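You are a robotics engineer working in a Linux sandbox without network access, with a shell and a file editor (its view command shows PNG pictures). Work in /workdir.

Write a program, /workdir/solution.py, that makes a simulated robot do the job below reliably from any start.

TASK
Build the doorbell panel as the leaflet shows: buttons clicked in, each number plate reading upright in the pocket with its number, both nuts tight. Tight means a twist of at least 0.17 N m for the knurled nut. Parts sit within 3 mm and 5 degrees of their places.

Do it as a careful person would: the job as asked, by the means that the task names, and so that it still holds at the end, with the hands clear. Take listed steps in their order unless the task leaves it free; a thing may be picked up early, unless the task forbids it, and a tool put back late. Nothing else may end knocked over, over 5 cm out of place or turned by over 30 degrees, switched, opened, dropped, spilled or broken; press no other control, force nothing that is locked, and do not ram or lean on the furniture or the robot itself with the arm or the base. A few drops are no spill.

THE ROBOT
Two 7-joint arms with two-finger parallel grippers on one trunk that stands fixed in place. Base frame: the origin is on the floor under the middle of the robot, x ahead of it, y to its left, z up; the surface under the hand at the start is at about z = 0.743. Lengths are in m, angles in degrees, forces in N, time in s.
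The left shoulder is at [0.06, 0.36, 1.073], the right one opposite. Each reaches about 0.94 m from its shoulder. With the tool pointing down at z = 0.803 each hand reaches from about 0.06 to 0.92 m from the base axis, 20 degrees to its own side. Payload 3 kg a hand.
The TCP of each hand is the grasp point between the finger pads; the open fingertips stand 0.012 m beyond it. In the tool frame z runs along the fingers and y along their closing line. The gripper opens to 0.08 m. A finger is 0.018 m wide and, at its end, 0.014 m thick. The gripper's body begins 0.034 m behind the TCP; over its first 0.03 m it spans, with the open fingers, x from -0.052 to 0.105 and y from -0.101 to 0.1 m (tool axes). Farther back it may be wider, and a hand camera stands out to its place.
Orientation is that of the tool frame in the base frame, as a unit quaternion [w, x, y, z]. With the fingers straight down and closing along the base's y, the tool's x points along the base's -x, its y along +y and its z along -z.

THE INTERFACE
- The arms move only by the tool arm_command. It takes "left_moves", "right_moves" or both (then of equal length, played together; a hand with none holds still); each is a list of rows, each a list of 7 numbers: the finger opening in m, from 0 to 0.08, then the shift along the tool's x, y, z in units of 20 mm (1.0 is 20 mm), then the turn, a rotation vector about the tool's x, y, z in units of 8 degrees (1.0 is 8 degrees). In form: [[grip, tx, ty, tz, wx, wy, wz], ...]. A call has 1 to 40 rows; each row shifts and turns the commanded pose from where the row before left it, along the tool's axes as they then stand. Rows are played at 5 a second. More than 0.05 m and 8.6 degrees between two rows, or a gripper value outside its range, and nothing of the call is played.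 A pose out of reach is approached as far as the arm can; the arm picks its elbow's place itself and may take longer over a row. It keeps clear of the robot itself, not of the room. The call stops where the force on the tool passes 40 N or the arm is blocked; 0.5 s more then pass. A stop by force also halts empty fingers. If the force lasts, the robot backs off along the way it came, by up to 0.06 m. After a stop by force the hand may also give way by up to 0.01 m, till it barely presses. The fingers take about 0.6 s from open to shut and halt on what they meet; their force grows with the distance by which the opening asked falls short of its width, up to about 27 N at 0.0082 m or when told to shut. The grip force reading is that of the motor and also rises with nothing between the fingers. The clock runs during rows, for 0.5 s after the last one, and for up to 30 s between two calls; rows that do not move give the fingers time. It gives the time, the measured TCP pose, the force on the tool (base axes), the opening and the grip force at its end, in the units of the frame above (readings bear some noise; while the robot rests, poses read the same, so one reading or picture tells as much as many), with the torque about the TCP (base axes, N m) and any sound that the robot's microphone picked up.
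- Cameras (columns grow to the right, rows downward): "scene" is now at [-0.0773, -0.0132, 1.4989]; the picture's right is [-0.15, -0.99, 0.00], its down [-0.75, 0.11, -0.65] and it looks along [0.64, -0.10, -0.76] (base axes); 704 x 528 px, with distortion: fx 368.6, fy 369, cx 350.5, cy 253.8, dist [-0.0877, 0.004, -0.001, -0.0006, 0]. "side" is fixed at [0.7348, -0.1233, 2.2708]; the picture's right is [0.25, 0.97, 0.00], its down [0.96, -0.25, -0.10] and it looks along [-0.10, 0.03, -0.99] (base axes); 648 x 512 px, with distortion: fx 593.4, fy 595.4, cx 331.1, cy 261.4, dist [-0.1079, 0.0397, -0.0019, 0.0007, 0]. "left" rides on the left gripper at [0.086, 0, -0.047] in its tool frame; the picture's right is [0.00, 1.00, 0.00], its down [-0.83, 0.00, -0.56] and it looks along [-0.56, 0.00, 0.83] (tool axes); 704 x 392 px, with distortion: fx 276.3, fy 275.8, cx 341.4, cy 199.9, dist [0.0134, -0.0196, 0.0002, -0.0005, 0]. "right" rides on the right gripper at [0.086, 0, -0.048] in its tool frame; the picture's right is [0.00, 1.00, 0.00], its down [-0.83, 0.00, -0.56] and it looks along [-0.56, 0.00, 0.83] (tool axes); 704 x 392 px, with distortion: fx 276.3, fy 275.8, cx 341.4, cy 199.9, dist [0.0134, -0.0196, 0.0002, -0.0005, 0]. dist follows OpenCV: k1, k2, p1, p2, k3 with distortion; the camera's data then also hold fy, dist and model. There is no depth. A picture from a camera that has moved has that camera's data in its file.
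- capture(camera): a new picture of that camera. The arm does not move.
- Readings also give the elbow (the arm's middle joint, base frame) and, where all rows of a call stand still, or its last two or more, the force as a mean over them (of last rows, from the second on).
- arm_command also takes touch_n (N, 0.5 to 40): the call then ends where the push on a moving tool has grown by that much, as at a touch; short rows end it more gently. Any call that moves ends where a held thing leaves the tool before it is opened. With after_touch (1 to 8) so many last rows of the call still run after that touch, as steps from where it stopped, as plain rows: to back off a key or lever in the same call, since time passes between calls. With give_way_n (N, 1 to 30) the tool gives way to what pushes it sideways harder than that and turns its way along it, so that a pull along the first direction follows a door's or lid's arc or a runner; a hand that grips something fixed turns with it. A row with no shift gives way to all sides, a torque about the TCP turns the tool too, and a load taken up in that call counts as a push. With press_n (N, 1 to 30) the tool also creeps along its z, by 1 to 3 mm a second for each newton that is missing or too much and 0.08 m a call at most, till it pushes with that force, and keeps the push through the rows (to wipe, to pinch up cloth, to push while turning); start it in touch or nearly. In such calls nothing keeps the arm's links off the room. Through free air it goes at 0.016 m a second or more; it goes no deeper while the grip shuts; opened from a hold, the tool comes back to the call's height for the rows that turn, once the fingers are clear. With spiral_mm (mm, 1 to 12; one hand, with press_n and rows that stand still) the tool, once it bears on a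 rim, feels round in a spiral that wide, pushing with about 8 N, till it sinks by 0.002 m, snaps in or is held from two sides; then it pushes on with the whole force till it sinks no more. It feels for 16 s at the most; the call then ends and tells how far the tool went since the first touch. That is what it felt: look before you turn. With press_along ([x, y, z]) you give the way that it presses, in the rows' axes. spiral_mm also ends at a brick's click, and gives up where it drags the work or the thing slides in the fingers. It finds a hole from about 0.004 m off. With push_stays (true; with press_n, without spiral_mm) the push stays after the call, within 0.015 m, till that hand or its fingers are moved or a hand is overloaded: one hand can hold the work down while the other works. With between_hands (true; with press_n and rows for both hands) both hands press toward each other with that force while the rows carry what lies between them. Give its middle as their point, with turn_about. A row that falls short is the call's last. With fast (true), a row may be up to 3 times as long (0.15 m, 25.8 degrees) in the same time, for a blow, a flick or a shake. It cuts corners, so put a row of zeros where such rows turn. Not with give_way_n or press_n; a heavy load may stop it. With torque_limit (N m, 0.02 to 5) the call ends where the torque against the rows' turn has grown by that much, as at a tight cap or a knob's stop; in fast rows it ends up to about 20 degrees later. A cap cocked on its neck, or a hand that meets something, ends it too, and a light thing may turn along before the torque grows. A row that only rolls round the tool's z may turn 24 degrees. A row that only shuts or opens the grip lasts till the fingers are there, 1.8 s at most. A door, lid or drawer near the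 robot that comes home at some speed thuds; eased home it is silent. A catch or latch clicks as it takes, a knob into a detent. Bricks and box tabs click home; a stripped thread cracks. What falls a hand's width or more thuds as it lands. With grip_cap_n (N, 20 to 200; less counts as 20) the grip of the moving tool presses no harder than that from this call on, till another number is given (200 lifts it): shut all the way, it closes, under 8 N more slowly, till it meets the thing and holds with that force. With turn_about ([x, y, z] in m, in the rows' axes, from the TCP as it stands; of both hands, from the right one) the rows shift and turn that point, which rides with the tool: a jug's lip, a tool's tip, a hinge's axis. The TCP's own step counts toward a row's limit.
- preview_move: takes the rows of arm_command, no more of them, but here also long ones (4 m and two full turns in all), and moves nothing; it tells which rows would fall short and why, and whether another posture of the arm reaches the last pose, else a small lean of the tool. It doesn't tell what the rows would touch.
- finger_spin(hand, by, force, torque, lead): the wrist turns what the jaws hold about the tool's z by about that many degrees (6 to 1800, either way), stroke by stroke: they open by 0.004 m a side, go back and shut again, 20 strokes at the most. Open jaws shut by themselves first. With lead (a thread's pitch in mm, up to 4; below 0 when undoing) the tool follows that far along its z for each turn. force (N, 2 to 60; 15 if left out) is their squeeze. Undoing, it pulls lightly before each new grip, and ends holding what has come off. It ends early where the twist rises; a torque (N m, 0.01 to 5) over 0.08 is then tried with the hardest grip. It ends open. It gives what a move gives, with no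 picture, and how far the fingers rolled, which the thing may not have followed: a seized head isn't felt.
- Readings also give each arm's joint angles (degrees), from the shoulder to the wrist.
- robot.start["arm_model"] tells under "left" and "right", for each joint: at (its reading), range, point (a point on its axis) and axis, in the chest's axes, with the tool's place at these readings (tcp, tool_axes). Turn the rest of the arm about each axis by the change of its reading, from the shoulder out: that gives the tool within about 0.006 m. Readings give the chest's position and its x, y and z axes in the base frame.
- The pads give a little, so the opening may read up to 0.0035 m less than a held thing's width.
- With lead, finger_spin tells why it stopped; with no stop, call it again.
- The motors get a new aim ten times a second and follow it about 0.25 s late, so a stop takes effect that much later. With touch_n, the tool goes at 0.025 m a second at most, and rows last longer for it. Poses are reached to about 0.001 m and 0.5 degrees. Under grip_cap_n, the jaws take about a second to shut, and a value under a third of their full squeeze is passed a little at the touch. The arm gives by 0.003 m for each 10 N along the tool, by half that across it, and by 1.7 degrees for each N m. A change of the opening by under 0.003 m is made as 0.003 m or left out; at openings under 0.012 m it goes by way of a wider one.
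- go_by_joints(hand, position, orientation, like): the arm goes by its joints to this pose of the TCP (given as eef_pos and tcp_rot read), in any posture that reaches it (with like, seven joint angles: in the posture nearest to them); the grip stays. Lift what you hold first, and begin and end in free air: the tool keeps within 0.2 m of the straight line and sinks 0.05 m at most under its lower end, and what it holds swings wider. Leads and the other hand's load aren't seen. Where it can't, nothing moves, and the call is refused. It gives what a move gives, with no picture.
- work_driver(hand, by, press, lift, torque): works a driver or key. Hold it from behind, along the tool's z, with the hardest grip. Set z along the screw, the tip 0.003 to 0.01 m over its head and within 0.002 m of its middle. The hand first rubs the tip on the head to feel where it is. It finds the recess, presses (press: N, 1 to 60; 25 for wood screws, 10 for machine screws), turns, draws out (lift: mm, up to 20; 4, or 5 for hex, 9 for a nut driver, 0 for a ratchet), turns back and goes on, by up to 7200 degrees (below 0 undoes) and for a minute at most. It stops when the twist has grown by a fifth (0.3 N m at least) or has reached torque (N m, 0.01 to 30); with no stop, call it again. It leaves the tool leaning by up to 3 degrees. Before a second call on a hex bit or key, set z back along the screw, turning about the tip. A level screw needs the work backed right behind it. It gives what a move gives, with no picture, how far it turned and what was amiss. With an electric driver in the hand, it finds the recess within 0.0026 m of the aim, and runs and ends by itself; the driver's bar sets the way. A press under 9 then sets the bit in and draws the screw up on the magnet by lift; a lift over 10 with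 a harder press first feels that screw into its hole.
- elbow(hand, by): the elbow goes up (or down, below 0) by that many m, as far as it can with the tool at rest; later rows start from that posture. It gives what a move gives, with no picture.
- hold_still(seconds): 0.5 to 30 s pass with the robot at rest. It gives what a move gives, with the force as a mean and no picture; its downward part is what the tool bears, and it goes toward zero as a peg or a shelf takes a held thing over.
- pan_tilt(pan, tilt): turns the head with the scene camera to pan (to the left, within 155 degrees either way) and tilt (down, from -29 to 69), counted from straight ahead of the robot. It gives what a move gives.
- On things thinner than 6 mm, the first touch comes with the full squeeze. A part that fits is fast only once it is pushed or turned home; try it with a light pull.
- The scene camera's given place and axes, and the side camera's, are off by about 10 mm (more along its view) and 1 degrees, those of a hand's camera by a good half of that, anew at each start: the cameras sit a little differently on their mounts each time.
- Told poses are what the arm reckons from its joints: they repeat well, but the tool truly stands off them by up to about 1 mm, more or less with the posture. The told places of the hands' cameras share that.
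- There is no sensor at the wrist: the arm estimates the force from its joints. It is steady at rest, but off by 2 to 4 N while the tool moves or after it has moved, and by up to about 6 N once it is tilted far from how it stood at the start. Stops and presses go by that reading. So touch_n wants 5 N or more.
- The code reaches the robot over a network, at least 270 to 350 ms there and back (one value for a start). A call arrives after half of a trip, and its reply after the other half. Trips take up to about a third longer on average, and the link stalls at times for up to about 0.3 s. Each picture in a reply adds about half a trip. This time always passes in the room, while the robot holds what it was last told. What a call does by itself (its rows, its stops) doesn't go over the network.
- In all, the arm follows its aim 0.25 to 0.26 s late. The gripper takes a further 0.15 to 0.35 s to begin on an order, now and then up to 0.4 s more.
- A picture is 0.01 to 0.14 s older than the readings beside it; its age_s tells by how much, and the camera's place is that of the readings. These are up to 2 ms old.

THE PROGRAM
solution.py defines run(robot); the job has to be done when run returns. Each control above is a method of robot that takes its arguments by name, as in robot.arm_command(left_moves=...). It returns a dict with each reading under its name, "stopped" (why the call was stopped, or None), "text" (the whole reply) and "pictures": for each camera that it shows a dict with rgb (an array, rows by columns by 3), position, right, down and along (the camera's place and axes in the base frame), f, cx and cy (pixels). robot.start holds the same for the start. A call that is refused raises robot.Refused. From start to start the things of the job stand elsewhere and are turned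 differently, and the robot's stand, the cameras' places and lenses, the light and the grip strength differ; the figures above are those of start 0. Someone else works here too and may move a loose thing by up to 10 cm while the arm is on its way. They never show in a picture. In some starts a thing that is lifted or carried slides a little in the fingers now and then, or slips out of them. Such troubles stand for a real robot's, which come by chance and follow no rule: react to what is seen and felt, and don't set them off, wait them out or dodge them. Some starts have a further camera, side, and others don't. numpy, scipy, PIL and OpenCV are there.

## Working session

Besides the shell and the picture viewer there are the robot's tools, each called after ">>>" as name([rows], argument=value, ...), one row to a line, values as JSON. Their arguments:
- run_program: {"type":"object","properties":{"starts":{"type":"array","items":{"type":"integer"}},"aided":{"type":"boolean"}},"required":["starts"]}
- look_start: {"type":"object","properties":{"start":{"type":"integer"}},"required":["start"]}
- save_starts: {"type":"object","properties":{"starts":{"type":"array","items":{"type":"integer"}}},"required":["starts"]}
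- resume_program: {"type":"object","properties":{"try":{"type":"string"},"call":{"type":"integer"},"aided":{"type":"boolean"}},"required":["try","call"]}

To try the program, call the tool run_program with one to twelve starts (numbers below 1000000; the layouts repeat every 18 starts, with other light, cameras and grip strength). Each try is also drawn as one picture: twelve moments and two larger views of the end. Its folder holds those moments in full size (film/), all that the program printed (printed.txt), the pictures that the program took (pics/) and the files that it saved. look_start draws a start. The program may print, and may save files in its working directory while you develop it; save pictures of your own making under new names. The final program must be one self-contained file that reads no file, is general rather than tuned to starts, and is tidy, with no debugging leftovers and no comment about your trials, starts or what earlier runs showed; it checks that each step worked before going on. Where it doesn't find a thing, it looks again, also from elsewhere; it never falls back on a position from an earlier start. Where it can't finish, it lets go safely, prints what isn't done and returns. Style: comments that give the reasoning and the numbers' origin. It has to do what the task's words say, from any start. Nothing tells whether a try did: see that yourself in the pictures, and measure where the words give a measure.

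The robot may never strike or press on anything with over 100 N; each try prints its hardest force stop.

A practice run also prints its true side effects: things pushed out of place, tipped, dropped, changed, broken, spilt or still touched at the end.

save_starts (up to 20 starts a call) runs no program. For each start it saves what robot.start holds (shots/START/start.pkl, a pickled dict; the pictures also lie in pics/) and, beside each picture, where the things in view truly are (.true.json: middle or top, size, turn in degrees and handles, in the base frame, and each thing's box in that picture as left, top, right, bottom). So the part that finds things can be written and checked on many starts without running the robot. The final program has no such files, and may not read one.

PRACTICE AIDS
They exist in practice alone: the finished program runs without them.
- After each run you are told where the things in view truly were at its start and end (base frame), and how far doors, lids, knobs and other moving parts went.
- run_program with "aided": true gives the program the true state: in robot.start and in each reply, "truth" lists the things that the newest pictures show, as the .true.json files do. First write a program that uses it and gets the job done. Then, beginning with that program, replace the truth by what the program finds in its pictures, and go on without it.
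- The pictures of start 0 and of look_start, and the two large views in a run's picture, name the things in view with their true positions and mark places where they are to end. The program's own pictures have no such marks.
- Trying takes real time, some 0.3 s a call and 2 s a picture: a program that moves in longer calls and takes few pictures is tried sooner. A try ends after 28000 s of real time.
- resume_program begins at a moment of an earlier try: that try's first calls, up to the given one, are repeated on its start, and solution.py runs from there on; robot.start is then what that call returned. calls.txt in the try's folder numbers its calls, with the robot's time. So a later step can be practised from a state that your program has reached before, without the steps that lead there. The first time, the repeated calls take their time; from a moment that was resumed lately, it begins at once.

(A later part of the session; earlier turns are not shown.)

>>> run_program(starts=[209,200,203,208,212,213,214,215,216,217], aided=true)

```text
start 209: the program ran to its end; ended at 1624 s after 633 calls; force stops 0; side effects: none; picture: runs/032_start209/film.png
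truly, at the start (base frame, m): round speaker middle [0.417, -0.288, 0.763], turned -87.0 degrees; number plate middle [0.475, -0.521, 0.754], turned -95.0 degrees; number plate middle [0.525, -0.288, 0.763], turned -93.0 degrees; number plate middle [0.655, -0.391, 0.763], turned -29.0 degrees; number plate middle [0.446, -0.437, 0.763], turned 125.0 degrees; number plate middle [0.414, -0.524, 0.754], turned 45.0 degrees; number plate middle [0.607, -0.308, 0.763], turned 124.0 degrees; number plate middle [0.579, -0.395, 0.763], turned -85.0 degrees; number plate middle [0.586, -0.472, 0.763], turned -163.0 degrees; face plate middle [0.511, 0.254, 0.767], turned -96.0 degrees; bell button middle [0.619, 0.276, 0.765], turned -127.0 degrees; bell button middle [0.657, 0.356, 0.765], turned 119.0 degrees; bell button middle [0.727, 0.157, 0.765], turned 151.0 degrees; bell button middle [0.675, 0.224, 0.765], turned 2.0 degrees; bell button middle [0.725, 0.36, 0.765], turned -74.0 degrees; bell button middle [0.669, 0.269, 0.765], turned 147.0 degrees
truly, at the end (base frame, m): round speaker middle [0.63, 0.02, 0.787], turned -55.0 degrees; number plate middle [0.639, -0.061, 0.787], turned -96.0 degrees; number plate middle [0.603, -0.057, 0.787], turned -96.0 degrees; number plate middle [0.567, -0.053, 0.787], turned -97.0 degrees; number plate middle [0.531, -0.05, 0.787], turned -96.0 degrees; number plate middle [0.629, -0.153, 0.787], turned -96.0 degrees; number plate middle [0.594, -0.149, 0.787], turned -96.0 degrees; number plate middle [0.558, -0.146, 0.787], turned -96.0 degrees; number plate middle [0.522, -0.142, 0.787], turned -96.0 degrees; face plate middle [0.584, -0.063, 0.797], turned -96.0 degrees; bell button middle [0.571, -0.016,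 0.789], turned -142.0 degrees; bell button middle [0.597, -0.112, 0.789], turned 84.0 degrees; bell button middle [0.643, -0.023, 0.789], turned 114.0 degrees; bell button middle [0.607, -0.019, 0.789], turned 52.0 degrees; bell button middle [0.562, -0.108, 0.789], turned -112.0 degrees; bell button middle [0.535, -0.012, 0.789], turned 126.0 degrees
real 3252 cpu 56 sim 1624 calls 633

start 200: the program ran to its end; ended at 1498 s after 591 calls; force stops 0; side effects: none; picture: runs/032_start200/film.png
truly, at the start (base frame, m): round speaker middle [0.435, -0.186, 0.747], turned -7.0 degrees; number plate middle [0.652, -0.406, 0.738], turned 76.0 degrees; number plate middle [0.526, -0.372, 0.745], turned 46.0 degrees; number plate middle [0.719, -0.18, 0.747], turned 21.0 degrees; number plate middle [0.554, -0.168, 0.747], turned -89.0 degrees; number plate middle [0.709, -0.371, 0.743], turned -122.0 degrees; number plate middle [0.513, -0.254, 0.747], turned -105.0 degrees; number plate middle [0.465, -0.427, 0.738], turned 92.0 degrees; number plate middle [0.604, -0.232, 0.747], turned -134.0 degrees; face plate middle [0.464, 0.349, 0.751], turned -85.0 degrees; bell button middle [0.681, 0.428, 0.748], turned -20.0 degrees; bell button middle [0.677, 0.483, 0.748], turned -104.0 degrees; bell button middle [0.699, 0.275, 0.748], turned 48.0 degrees; bell button middle [0.518, 0.525, 0.739], turned 91.0 degrees; bell button middle [0.56, 0.438, 0.748], turned 18.0 degrees; bell button middle [0.63, 0.497, 0.748], turned -35.0 degrees
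truly, at the end (base frame, m): round speaker middle [0.625, 0.143, 0.771], turned 2.0 degrees; number plate middle [0.65, 0.064, 0.771], turned -85.0 degrees; number plate middle [0.614, 0.062, 0.771], turned -85.0 degrees; number plate middle [0.579, 0.058, 0.771], turned -85.0 degrees; number plate middle [0.542, 0.056, 0.771], turned -85.0 degrees; number plate middle [0.658, -0.028, 0.771], turned -85.0 degrees; number plate middle [0.623, -0.032, 0.771], turned -85.0 degrees; number plate middle [0.586, -0.034, 0.771], turned -85.0 degrees; number plate middle [0.551, -0.037, 0.771], turned -85.0 degrees; face plate middle [0.598, 0.052, 0.781], turned -85.0 degrees; bell button middle [0.655, 0.01, 0.773], turned -47.0 degrees; bell button middle [0.547, 0.0, 0.773], turned -161.0 degrees; bell button middle [0.611, 0.099, 0.773], turned 82.0 degrees; bell button middle [0.583, 0.004, 0.773], turned -5.0 degrees; bell button middle [0.539, 0.093, 0.773], turned -9.0 degrees; bell button middle [0.619, 0.007, 0.773], turned -73.0 degrees
real 2925 cpu 61 sim 1498 calls 591

start 203: the program ran to its end; ended at 1329 s after 546 calls; force stops 0; side effects: none; picture: runs/032_start203/film.png
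truly, at the start (base frame, m): round speaker middle [0.612, -0.442, 0.758], turned 153.0 degrees; number plate middle [0.652, -0.302, 0.767], turned 172.0 degrees; number plate middle [0.542, -0.321, 0.767], turned 163.0 degrees; number plate middle [0.811, -0.23, 0.767], turned -156.0 degrees; number plate middle [0.762, -0.359, 0.767], turned -132.0 degrees; number plate middle [0.518, -0.173, 0.767], turned -79.0 degrees; number plate middle [0.796, -0.144, 0.767], turned -135.0 degrees; number plate middle [0.549, -0.257, 0.767], turned -89.0 degrees; number plate middle [0.677, -0.21, 0.767], turned 64.0 degrees; face plate middle [0.526, 0.336, 0.771], turned -84.0 degrees; bell button middle [0.704, 0.414, 0.768], turned 99.0 degrees; bell button middle [0.703, 0.373, 0.768], turned 89.0 degrees; bell button middle [0.71, 0.31, 0.768], turned 29.0 degrees; bell button middle [0.757, 0.309, 0.768], turned -108.0 degrees; bell button middle [0.632, 0.463, 0.768], turned 95.0 degrees; bell button middle [0.741, 0.424, 0.768], turned 36.0 degrees
truly, at the end (base frame, m): number plate middle [0.718, 0.056, 0.791], turned -84.0 degrees; number plate middle [0.682, 0.052, 0.791], turned -84.0 degrees; number plate middle [0.647, 0.048, 0.791], turned -84.0 degrees; number plate middle [0.611, 0.044, 0.791], turned -84.0 degrees; number plate middle [0.728, -0.037, 0.791], turned -84.0 degrees; number plate middle [0.693, -0.041, 0.791], turned -84.0 degrees; number plate middle [0.657, -0.045, 0.791], turned -84.0 degrees; number plate middle [0.621, -0.048, 0.791], turned -84.0 degrees; face plate middle [0.666, 0.043, 0.801], turned -84.0 degrees; bell button middle [0.724, 0.001, 0.792], turned 73.0 degrees; bell button middle [0.606, 0.081, 0.792], turned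 33.0 degrees; bell button middle [0.714, 0.093, 0.792], turned -8.0 degrees; bell button middle [0.642, 0.085, 0.792], turned -131.0 degrees; bell button middle [0.688, -0.003, 0.792], turned 58.0 degrees; bell button middle [0.652, -0.007, 0.792], turned -4.0 degrees; bell button middle [0.616, -0.011, 0.792], turned -93.0 degrees
real 2643 cpu 41 sim 1329 calls 546

start 208: the program ran to its end; ended at 526 s after 285 calls; force stops 0; side effects: none; picture: runs/032_start208/film.png
truly, at the start (base frame, m): round speaker middle [0.586, -0.277, 0.763], turned -157.0 degrees; number plate middle [0.784, -0.362, 0.763], turned 14.0 degrees; number plate middle [0.66, -0.217, 0.763], turned -80.0 degrees; number plate middle [0.732, -0.356, 0.763], turned 103.0 degrees; number plate middle [0.526, -0.33, 0.763], turned 9.0 degrees; number plate middle [0.534, -0.21, 0.763], turned -95.0 degrees; number plate middle [0.728, -0.219, 0.763], turned 22.0 degrees; number plate middle [0.613, -0.368, 0.763], turned 126.0 degrees; number plate middle [0.753, -0.444, 0.754], turned -53.0 degrees; face plate middle [0.528, 0.308, 0.767], turned -83.0 degrees; bell button middle [0.638, 0.452, 0.765], turned 179.0 degrees; bell button middle [0.639, 0.334, 0.765], turned 4.0 degrees; bell button middle [0.698, 0.492, 0.756], turned 150.0 degrees; bell button middle [0.783, 0.29, 0.754], turned -86.0 degrees; bell button middle [0.704, 0.357, 0.765], turned -104.0 degrees; bell button middle [0.729, 0.457, 0.765], turned -67.0 degrees
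truly, at the end (base frame, m): round speaker middle [0.676, 0.001, 0.793], turned 178.0 degrees; number plate middle [0.784, -0.362, 0.763], turned 14.0 degrees; number plate middle [0.66, -0.217, 0.763], turned -80.0 degrees; number plate middle [0.732, -0.356, 0.763], turned 103.0 degrees; number plate middle [0.526, -0.33, 0.763], turned 9.0 degrees; number plate middle [0.534, -0.21, 0.763], turned -95.0 degrees; number plate middle [0.728, -0.219, 0.763], turned 22.0 degrees; number plate middle [0.613, -0.368, 0.763], turned 126.0 degrees; number plate middle [0.753, -0.444, 0.754], turned -53.0 degrees; face plate middle [0.528, 0.308, 0.767], turned -83.0 degrees; bell button middle [0.638, 0.452, 0.765], turned 179.0 degrees; bell button middle [0.639, 0.334, 0.765], turned 4.0 degrees; bell button middle [0.698, 0.492, 0.756], turned 150.0 degrees; bell button middle [0.783, 0.29, 0.754], turned -86.0 degrees; bell button middle [0.704, 0.357, 0.765], turned -104.0 degrees; bell button middle [0.729, 0.457, 0.765], turned -67.0 degrees
Stopped: the speaker is nowhere to be seen. Not fitted: speaker, button, button, button, button, button, button, button, button, plate 1, plate 2, plate 3, plate 4, plate 5, plate 6, plate 7, plate 8, face plate, nut, nut.
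real 733 cpu 42 sim 526 calls 285

start 212: the program ran to its end; ended at 1787 s after 705 calls; force stops 0; side effects: none; picture: runs/032_start212/film.png
truly, at the start (base frame, m): round speaker middle [0.464, -0.102, 0.754], turned -83.0 degrees; number plate middle [0.676, -0.156, 0.754], turned 147.0 degrees; number plate middle [0.665, -0.039, 0.754], turned 144.0 degrees; number plate middle [0.683, -0.311, 0.745], turned -121.0 degrees; number plate middle [0.53, -0.133, 0.754], turned 177.0 degrees; number plate middle [0.745, -0.23, 0.754], turned 108.0 degrees; number plate middle [0.575, -0.269, 0.754], turned 61.0 degrees; number plate middle [0.601, -0.066, 0.754], turned -57.0 degrees; number plate middle [0.75, -0.141, 0.754], turned 173.0 degrees; face plate middle [0.456, 0.438, 0.758], turned -83.0 degrees; bell button middle [0.597, 0.563, 0.755], turned 85.0 degrees; bell button middle [0.645, 0.486, 0.755], turned -175.0 degrees; bell button middle [0.802, 0.483, 0.746], turned -71.0 degrees; bell button middle [0.615, 0.446, 0.755], turned -177.0 degrees; bell button middle [0.569, 0.614, 0.745], turned 8.0 degrees; bell button middle [0.576, 0.52, 0.755], turned 18.0 degrees
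truly, at the end (base frame, m): round speaker middle [0.621, 0.237, 0.778], turned -42.0 degrees; number plate middle [0.648, 0.159, 0.778], turned -83.0 degrees; number plate middle [0.612, 0.155, 0.778], turned -83.0 degrees; number plate middle [0.577, 0.151, 0.778], turned -83.0 degrees; number plate middle [0.541, 0.147, 0.778], turned -83.0 degrees; number plate middle [0.659, 0.067, 0.778], turned -83.0 degrees; number plate middle [0.623, 0.063, 0.778], turned -83.0 degrees; number plate middle [0.588, 0.059, 0.778], turned -83.0 degrees; number plate middle [0.552, 0.054, 0.778], turned -83.0 degrees; face plate middle [0.596, 0.145, 0.788], turned -84.0 degrees; bell button middle [0.654, 0.104, 0.78], turned 35.0 degrees; bell button middle [0.572, 0.188, 0.78], turned 150.0 degrees; bell button middle [0.619, 0.1, 0.78], turned 127.0 degrees; bell button middle [0.608, 0.193, 0.78], turned -149.0 degrees; bell button middle [0.583, 0.096, 0.78], turned -42.0 degrees; bell button middle [0.536, 0.184, 0.78], turned -30.0 degrees
real 3455 cpu 75 sim 1787 calls 705

start 213: the program ran to its end; ended at 1604 s after 642 calls; force stops 1, the hardest at 40 N; side effects: none; picture: runs/032_start213/film.png
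truly, at the start (base frame, m): round speaker middle [0.774, -0.234, 0.763], turned -137.0 degrees; number plate middle [0.689, -0.366, 0.754], turned -152.0 degrees; number plate middle [0.676, -0.127, 0.763], turned 93.0 degrees; number plate middle [0.822, -0.374, 0.754], turned -9.0 degrees; number plate middle [0.756, -0.107, 0.763], turned -120.0 degrees; number plate middle [0.605, -0.286, 0.763], turned -68.0 degrees; number plate middle [0.855, -0.242, 0.763], turned -39.0 degrees; number plate middle [0.607, -0.215, 0.763], turned -112.0 degrees; number plate middle [0.815, -0.147, 0.763], turned -112.0 degrees; face plate middle [0.63, 0.396, 0.767], turned -90.0 degrees; bell button middle [0.812, 0.41, 0.765], turned 52.0 degrees; bell button middle [0.782, 0.451, 0.765], turned 47.0 degrees; bell button middle [0.81, 0.361, 0.765], turned 134.0 degrees; bell button middle [0.741, 0.303, 0.765], turned 160.0 degrees; bell button middle [0.855, 0.446, 0.765], turned -66.0 degrees; bell button middle [0.742, 0.519, 0.765], turned 65.0 degrees
truly, at the end (base frame, m): round speaker middle [0.772, 0.177, 0.787], turned -93.0 degrees; number plate middle [0.791, 0.097, 0.787], turned -89.0 degrees; number plate middle [0.755, 0.097, 0.787], turned -90.0 degrees; number plate middle [0.719, 0.097, 0.787], turned -90.0 degrees; number plate middle [0.683, 0.096, 0.787], turned -90.0 degrees; number plate middle [0.792, 0.004, 0.787], turned -90.0 degrees; number plate middle [0.756, 0.004, 0.787], turned -90.0 degrees; number plate middle [0.72, 0.003, 0.787], turned -89.0 degrees; number plate middle [0.684, 0.003, 0.787], turned -89.0 degrees; face plate middle [0.738, 0.088, 0.797], turned -89.0 degrees; bell button middle [0.682, 0.134, 0.789], turned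 39.0 degrees; bell button middle [0.755, 0.042, 0.789], turned 7.0 degrees; bell button middle [0.718, 0.134, 0.789], turned 128.0 degrees; bell button middle [0.79, 0.135, 0.789], turned -142.0 degrees; bell button middle [0.719, 0.041, 0.789], turned -70.0 degrees; bell button middle [0.683, 0.041, 0.789], turned 18.0 degrees
real 3177 cpu 81 sim 1604 calls 642

start 214: the program ran to its end; ended at 1811 s after 725 calls; force stops 0; side effects: none; picture: runs/032_start214/film.png
truly, at the start (base frame, m): round speaker middle [0.531, -0.142, 0.754], turned -85.0 degrees; number plate middle [0.772, -0.308, 0.753], turned -99.0 degrees; number plate middle [0.647, -0.103, 0.754], turned 103.0 degrees; number plate middle [0.598, -0.298, 0.754], turned 24.0 degrees; number plate middle [0.601, -0.193, 0.754], turned 83.0 degrees; number plate middle [0.677, -0.178, 0.754], turned 125.0 degrees; number plate middle [0.73, -0.245, 0.754], turned 90.0 degrees; number plate middle [0.68, -0.316, 0.753], turned -129.0 degrees; number plate middle [0.8, -0.124, 0.754], turned -23.0 degrees; face plate middle [0.541, 0.398, 0.758], turned -85.0 degrees; bell button middle [0.648, 0.544, 0.756], turned 76.0 degrees; bell button middle [0.762, 0.487, 0.756], turned 39.0 degrees; bell button middle [0.717, 0.614, 0.747], turned 46.0 degrees; bell button middle [0.755, 0.58, 0.745], turned 2.0 degrees; bell button middle [0.707, 0.479, 0.756], turned 20.0 degrees; bell button middle [0.637, 0.472, 0.756], turned -101.0 degrees
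truly, at the end (base frame, m): round speaker middle [0.699, 0.191, 0.778], turned -49.0 degrees; number plate middle [0.724, 0.113, 0.778], turned -85.0 degrees; number plate middle [0.688, 0.109, 0.778], turned -85.0 degrees; number plate middle [0.653, 0.107, 0.778], turned -85.0 degrees; number plate middle [0.616, 0.103, 0.778], turned -85.0 degrees; number plate middle [0.732, 0.02, 0.778], turned -85.0 degrees; number plate middle [0.696, 0.017, 0.778], turned -85.0 degrees; number plate middle [0.66, 0.014, 0.778], turned -85.0 degrees; number plate middle [0.624, 0.012, 0.778], turned -85.0 degrees; face plate middle [0.671, 0.1, 0.788], turned -85.0 degrees; bell button middle [0.728, 0.057, 0.78], turned 40.0 degrees; bell button middle [0.613, 0.142, 0.78], turned 0.0 degrees; bell button middle [0.621, 0.049, 0.78], turned -57.0 degrees; bell button middle [0.657, 0.052, 0.78], turned -152.0 degrees; bell button middle [0.649, 0.144, 0.78], turned -11.0 degrees; bell button middle [0.721, 0.15, 0.78], turned -127.0 degrees
real 3478 cpu 99 sim 1811 calls 725

start 215: the program ran to its end; ended at 1468 s after 589 calls; force stops 1, the hardest at 40 N; side effects: none; picture: runs/032_start215/film.png
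truly, at the start (base frame, m): round speaker middle [0.575, -0.484, 0.741], turned -30.0 degrees; number plate middle [0.462, -0.386, 0.75], turned 97.0 degrees; number plate middle [0.703, -0.421, 0.75], turned -66.0 degrees; number plate middle [0.717, -0.337, 0.75], turned 132.0 degrees; number plate middle [0.54, -0.214, 0.75], turned 123.0 degrees; number plate middle [0.641, -0.335, 0.75], turned 18.0 degrees; number plate middle [0.723, -0.22, 0.75], turned -145.0 degrees; number plate middle [0.478, -0.285, 0.75], turned 102.0 degrees; number plate middle [0.629, -0.208, 0.75], turned 61.0 degrees; face plate middle [0.484, 0.29, 0.754], turned -87.0 degrees; bell button middle [0.635, 0.382, 0.752], turned 34.0 degrees; bell button middle [0.686, 0.428, 0.752], turned 2.0 degrees; bell button middle [0.704, 0.307, 0.752], turned 97.0 degrees; bell button middle [0.675, 0.479, 0.743], turned 57.0 degrees; bell button middle [0.655, 0.439, 0.752], turned -157.0 degrees; bell button middle [0.593, 0.386, 0.752], turned -33.0 degrees
truly, at the end (base frame, m): round speaker middle [0.635, 0.078, 0.774], turned 22.0 degrees; number plate middle [0.658, 0.0, 0.774], turned -87.0 degrees; number plate middle [0.622, -0.003, 0.774], turned -87.0 degrees; number plate middle [0.586, -0.005, 0.774], turned -87.0 degrees; number plate middle [0.55, -0.007, 0.774], turned -87.0 degrees; number plate middle [0.663, -0.093, 0.774], turned -86.0 degrees; number plate middle [0.628, -0.095, 0.774], turned -87.0 degrees; number plate middle [0.592, -0.098, 0.774], turned -87.0 degrees; number plate middle [0.556, -0.1, 0.774], turned -87.0 degrees; face plate middle [0.604, -0.013, 0.784], turned -87.0 degrees; bell button middle [0.661, -0.055, 0.776], turned 11.0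 degrees; bell button middle [0.59, -0.059, 0.776], turned -42.0 degrees; bell button middle [0.584, 0.033, 0.776], turned 70.0 degrees; bell button middle [0.554, -0.062, 0.776], turned 6.0 degrees; bell button middle [0.626, -0.057, 0.776], turned 154.0 degrees; bell button middle [0.548, 0.031, 0.776], turned -66.0 degrees
real 2984 cpu 62 sim 1468 calls 589

start 216: the program ran to its end; ended at 1836 s after 778 calls; force stops 1, the hardest at 44 N; side effects: none; picture: runs/032_start216/film.png
truly, at the start (base frame, m): round speaker middle [0.489, -0.295, 0.749], turned -134.0 degrees; number plate middle [0.395, -0.564, 0.74], turned -67.0 degrees; number plate middle [0.409, -0.373, 0.749], turned -95.0 degrees; number plate middle [0.451, -0.557, 0.74], turned -74.0 degrees; number plate middle [0.666, -0.567, 0.74], turned -9.0 degrees; number plate middle [0.696, -0.455, 0.749], turned -87.0 degrees; number plate middle [0.699, -0.355, 0.749], turned -75.0 degrees; number plate middle [0.64, -0.423, 0.749], turned 148.0 degrees; number plate middle [0.581, -0.542, 0.744], turned -152.0 degrees; face plate middle [0.518, 0.21, 0.753], turned 80.0 degrees; bell button middle [0.697, 0.304, 0.751], turned -75.0 degrees; bell button middle [0.65, 0.296, 0.751], turned 7.0 degrees; bell button middle [0.785, 0.362, 0.742], turned -61.0 degrees; bell button middle [0.702, 0.161, 0.751], turned 59.0 degrees; bell button middle [0.752, 0.309, 0.751], turned -18.0 degrees; bell button middle [0.734, 0.237, 0.751], turned 136.0 degrees
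truly, at the end (base frame, m): round speaker middle [0.656, -0.026, 0.773], turned -110.0 degrees; number plate middle [0.667, -0.107, 0.773], turned -95.0 degrees; number plate middle [0.631, -0.105, 0.773], turned -95.0 degrees; number plate middle [0.594, -0.101, 0.773], turned -95.0 degrees; number plate middle [0.559, -0.099, 0.773], turned -95.0 degrees; number plate middle [0.659, -0.201, 0.773], turned -95.0 degrees; number plate middle [0.623, -0.197, 0.773], turned -95.0 degrees; number plate middle [0.587, -0.194, 0.773], turned -95.0 degrees; number plate middle [0.551, -0.191, 0.773], turned -95.0 degrees; face plate middle [0.613, -0.111, 0.783], turned -95.0 degrees; bell button middle [0.662, -0.162, 0.775], turned -117.0 degrees; bell button middle [0.562, -0.06, 0.775], turned -22.0 degrees; bell button middle [0.59, -0.156, 0.775], turned -112.0 degrees; bell button middle [0.67, -0.07, 0.775], turned 25.0 degrees; bell button middle [0.626, -0.159, 0.775], turned -50.0 degrees; bell button middle [0.598, -0.064, 0.775], turned 117.0 degrees
real 3453 cpu 92 sim 1836 calls 778

start 217: the program ran to its end; ended at 1455 s after 587 calls; force stops 0; side effects: none; picture: runs/032_start217/film.png
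truly, at the start (base frame, m): round speaker middle [0.5, -0.307, 0.756], turned -8.0 degrees; number plate middle [0.785, -0.395, 0.756], turned 63.0 degrees; number plate middle [0.66, -0.262, 0.756], turned 102.0 degrees; number plate middle [0.754, -0.234, 0.756], turned 179.0 degrees; number plate middle [0.566, -0.201, 0.756], turned 13.0 degrees; number plate middle [0.588, -0.309, 0.756], turned -110.0 degrees; number plate middle [0.707, -0.362, 0.756], turned -91.0 degrees; number plate middle [0.508, -0.416, 0.756], turned 115.0 degrees; number plate middle [0.653, -0.361, 0.756], turned 14.0 degrees; face plate middle [0.501, 0.293, 0.76], turned -84.0 degrees; bell button middle [0.706, 0.423, 0.757], turned 146.0 degrees; bell button middle [0.713, 0.353, 0.757], turned -19.0 degrees; bell button middle [0.732, 0.472, 0.746], turned -54.0 degrees; bell button middle [0.709, 0.311, 0.757], turned 99.0 degrees; bell button middle [0.616, 0.329, 0.757], turned -10.0 degrees; bell button middle [0.667, 0.44, 0.757], turned 67.0 degrees
truly, at the end (base frame, m): round speaker middle [0.664, 0.089, 0.78], turned 22.0 degrees; number plate middle [0.69, 0.012, 0.78], turned -83.0 degrees; number plate middle [0.655, 0.008, 0.78], turned -84.0 degrees; number plate middle [0.618, 0.004, 0.78], turned -84.0 degrees; number plate middle [0.582, 0.0, 0.78], turned -84.0 degrees; number plate middle [0.7, -0.08, 0.78], turned -84.0 degrees; number plate middle [0.665, -0.085, 0.78], turned -84.0 degrees; number plate middle [0.629, -0.088, 0.78], turned -84.0 degrees; number plate middle [0.593, -0.092, 0.78], turned -84.0 degrees; face plate middle [0.638, -0.001, 0.79], turned -84.0 degrees; bell button middle [0.66, -0.047, 0.781], turned 99.0 degrees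; bell button middle [0.696, -0.043, 0.781], turned -62.0 degrees; bell button middle [0.589, -0.054, 0.781], turned 83.0 degrees; bell button middle [0.579, 0.038, 0.781], turned 106.0 degrees; bell button middle [0.615, 0.042, 0.781], turned -30.0 degrees; bell button middle [0.624, -0.05, 0.781], turned 23.0 degrees
real 2833 cpu 56 sim 1455 calls 587
```

```bash
cd /workdir; python3 dev/report.py 032; cat tmp/monte400.txt | cut -c1-260; grep -vE "arm_command|go_by" runs/032_start208/trace.txt | sed -n '/STEP 0/,$p' | cut -c1-200 | head -70
```

```text
032_start200 snaps 8  |2 slip-0.5 |9 P(0.0,0.2,0.0) |12 slip0.5 |17 P(-0.2,1.6,-0.1) slip-0.5 |18 spin1060 spin1060 TW+73 ST+96 |19 spin1080 spin1080 TW+19 ST+43
032_start203 snaps 8  |9 P(0.4,0.6,-0.0) |17 P(0.4,0.9,0.1) slip-0.5 |18 spin1060 spin1060 TW+42 ST+90 |19 spin1070 spin1070 TW+27 ST+51
032_start208 snaps 0  |0 !speaker slipped out of fingers@93 !speaker slipped out of fingers@109 !speaker isn't where it was@159
032_start209 snaps 8  |3 !fingers didn't close on button@148 !button isn't where it was@153 |9 P(0.3,0.2,-0.0) |17 P(0.3,0.8,-0.0) slip0.0 |18 spin1070 spin1070 TW-79 ST+111 spin450 TW+0 ST+8 |19 look_at the left arm didn't @562 look_at the left arm didn't @567 slip0.0 spin1080 spin1080 TW+41 ST+48
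032_start212 snaps 8  |9 P(-0.1,0.5,-0.0) |11 slip-0.5 |12 slip-0.5 |13 slip0.0 sp1.5>-0.2 |14 P(0.1,0.3,-0.0) |17 P(-0.2,0.7,0.0) slip0.0 |18 spin1180 spin1180 TW-80 ST+112 spin316 TW+1 ST+8 |19 slip-0.5 spin1070 spin1070 TW+30 ST+46
032_start213 snaps 8  |9 P(0.5,0.7,-0.0) |14 F40@463 |15 slip0.0 |17 P(0.4,1.4,0.1) slip0.5 |18 spin1170 spin984 TW+7 ST+22 |19 slip0.0 spin1060 spin1060 TW+47 ST+70
032_start214 snaps 8  |1 !button has been moved@103 !button isn't where it was@108 |9 P(0.1,0.3,-0.0) |11 slip-0.5 |17 P(0.3,0.9,-0.1) slip0.0 |18 spin1170 spin1081 TW+17 ST+25 |19 spin1160 spin1160 P(0.5,-0.2,-0.2) TW+11 ST+27
032_start215 snaps 8  |9 P(0.3,0.3,-0.0) |10 !plate 2 has been moved@294 !plate 2 isn't where it was@299 |11 slip-0.5 |12 F40@358 |17 P(0.5,1.3,0.0) slip-0.5 slip2.0 sp0>0.4 |18 P(0.4,0.9,0.6) slip0.0 sp1.5>-1.3 spin1070 spin1070 TW+27 ST+43 |19 P(0.8,0.6,0.8) slip0.0 sp1.5>-1.3 spin1080 spin1080 TW+24 ST+32
032_start216 snaps 8  |5 F40@241 |9 P(0.3,0.4,-0.0) !plate 1 slipped out of fingers@337 |13 slip-1.5 |16 !plate 8 has been moved@601 |17 P(0.2,1.4,0.1) slip0.0 |18 spin1070 spin1070 TW+35 ST+82 |19 !nut slipped out of fingers@726 spin1080 spin1080 TW+22 ST+38
032_start217 snaps 8  |9 P(0.4,0.4,-0.0) |17 P(0.2,1.1,-0.1) slip-0.5 |18 spin1060 spin1060 TW+66 ST+74 |19 spin1070 spin1070 TW+55 ST+63
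400 [ 0.11 -0.6 ] yaw 2 cpu 26  arms 2, setup events 0
401 [-0.07 -0.49] yaw -2 cpu 54  arms 2, setup events 0; 
    FAILED the right arm finds no clear way: [ 474. -178.  -11.] tilt 0 yaw -170 carries 0; 
      NOWAY here 0.022 there 0.021 spare -0.023 box5 -0.008 row 3/21 sphere 73 at [ 0.57 -0.15  0.13] | box2 0.021 row 4/5 sphere 66 at [ 0.   -0.07  0.03] from [ 0.474 -0.179  0.001] to [ 0.02  -0.145  0.005] [  13.   17.  -30.  157.  ; plate 7: 1 troubles
402 [-0.03 -0.62] yaw 6 cpu 56  arms 2, setup events 0
403 [-0.03 -0.48] yaw 7 cpu 32  arms 2, setup events 0
404 [-0.02 -0.56] yaw -1 cpu 76  
    CRASH neither arm gets a good look at the panel
405 [ 0.05 -0.48] yaw -5 cpu 98  arms 2, setup events 0
406 [ 0.11 -0.58] yaw -7 cpu 26  arms 2, setup events 0
407 [ 0.08 -0.64] yaw -27 cpu 18  arms 2, setup events 0
408 [-0.04 -0.69] yaw -5 cpu 84  arms 2, setup events 0
409 [-0.08 -0.48] yaw -2 cpu 19  arms 2, setup events 0
410 [ 0.08 -0.59] yaw 6 cpu 19  arms 2, setup events 0
411 [ 0.11 -0.51] yaw 6 cpu 39  arms 2, setup events 0
412 [-0.05 -0.67] yaw 0 cpu 45  arms 2, setup events 0
413 [-0.07 -0.68] yaw -0 cpu 82  arms 2, setup events 0
414 [ 0.02 -0.57] yaw 1 cpu 23  arms 2, setup events 0
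415 [ 0.08 -0.56] yaw 4 cpu 13  arms 2, setup events 0
416 [-0.03 -0.55] yaw -0 cpu 18  arms 2, setup events 0
417 [ 0.07 -0.6 ] yaw -1 cpu 23  arms 2, setup events 0
418 [-0.04 -0.63] yaw 8 cpu 31  arms 2, setup events 0
419 [ 0.01 -0.66] yaw 5 cpu 71  arms 2, setup events 0
420 [ 0.11 -0.6 ] yaw 7 cpu 27  arms 2, setup events 0
421 [ 0.08 -0.61] yaw -22 cpu 14 worst -0.180 right sphere 61 at [ 0.91 -0.6   0.21] t5 arms 2, setup events 0
422 [-0.   -0.64] yaw 3 cpu 64  arms 2, setup events 0
423 [ 0.1  -0.57] yaw 1 cpu 45  arms 2, setup events 0
424 [-0.03 -0.5 ] yaw -4 cpu 26  arms 2, setup events 0
425 [-0.06 -0.52] yaw -5 cpu 14  arms 2, setup events 0
426 [-0.06 -0.61] yaw -5 cpu 9  arms 2, setup events 0
427 [ 0.07 -0.53] yaw 7 cpu 27  arms 2, setup events 0
428 [ 0.04 -0.62] yaw 2 cpu 101  arms 2, setup events 0; 
    FAILED there is no way to grasp the button: [-258.  275.  -30.] tilt 0 yaw -69 carries 0
429 [ 0.05 -0.48] yaw -7 cpu 14  arms 2, setup events 0
[83 138s] === STEP 0 speaker
[87 152s] inspect speaker 2 [ 281.1 -115.1  -22.3] tilt 0 q 0.74 [(1.37, 0), (0.52, 90), (0.52, 90), (1.28, 0)]
[87 152s] PLAN speaker right ('direct', -4, 0, np.float64(0.06))
[89 155s] last look edge 0.79 colour 0.91
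[90 158s] at grasp [ 0.3142 -0.3564  0.3936] 8
[93 164s] TROUBLE the speaker slipped out of the fingers
[99 172s]   find speaker [171. -57. -22.] tilt 0 q 0.76 need 1 free True
[103 178s] inspect speaker 2 [170.7 -57.  -22.7] tilt 0 q 0.76 [(1.38, 0), (0.49, 90), (0.48, 90), (1.33, 3)]
[103 178s] PLAN speaker right ('direct', 65, 0, np.float64(0.06))
[105 182s] last look edge 0.80 colour 0.36
[106 185s] at grasp [ 0.112   0.092  -0.5117] 8
[109 191s] TROUBLE the speaker slipped out of the fingers
[155 283s]   find speaker [304. 247. -16.] tilt 82 q 0.47 need 1 free True
[159 299s] inspect speaker 2 [292.9 253.5 -15. ] tilt 88 q -0.53 [(0.53, 90), (0.44, 90), (-0.03, 0), (0.56, 88)]
[159 299s] TROUBLE the speaker isn't where it was
[179 335s]   find speaker [-76. 127.  -9.] tilt 68 q -0.16 need 1 free True
[179 335s]   find speaker [ 37. 119. -16.] tilt 90 q -0.17 need 1 free True
[179 335s]   find speaker [-191.  124.   -8.] tilt 114 q -0.34 need 1 free True
[179 335s]   find speaker [-99. 129. -18.] tilt 71 q -0.43 need 1 free True
[186 350s]   find speaker [-21. 129. -16.] tilt 90 q -0.08 need 1 free True
[186 350s]   find speaker [-168.  123.  -16.] tilt 90 q -0.16 need 1 free True
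[186 350s]   find speaker [-218.  118.   -5.] tilt 108 q -0.52 need 1 free True
[186 350s]   find speaker [109. 119.  -5.] tilt 60 q -0.55 need 1 free True
[192 359s]   find speaker [-213.  131.   -5.] tilt 74 q -0.30 need 1 free True
[192 359s]   find speaker [-259.  120.  -16.] tilt 90 q -0.36 need 1 free True
[219 409s]   find speaker [-36. 117. -16.] tilt 90 q -0.18 need 1 free True
[219 409s]   find speaker [-124.  119.   -7.] tilt 90 q -0.20 need 1 free True
[219 409s]   find speaker [-210.  128.   -6.] tilt 94 q -0.42 need 1 free True
[226 424s]   find speaker [-219.  124.   -6.] tilt 111 q -0.50 need 1 free True
[232 432s]   find speaker [-300.  138.  -12.] tilt 69 q -0.20 need 1 free True
[260 482s]   find speaker [-121.  120.  -16.] tilt 77 q -0.35 need 1 free True
[267 495s]   find speaker [-195.  125.   -5.] tilt 67 q -0.28 need 1 free True
```

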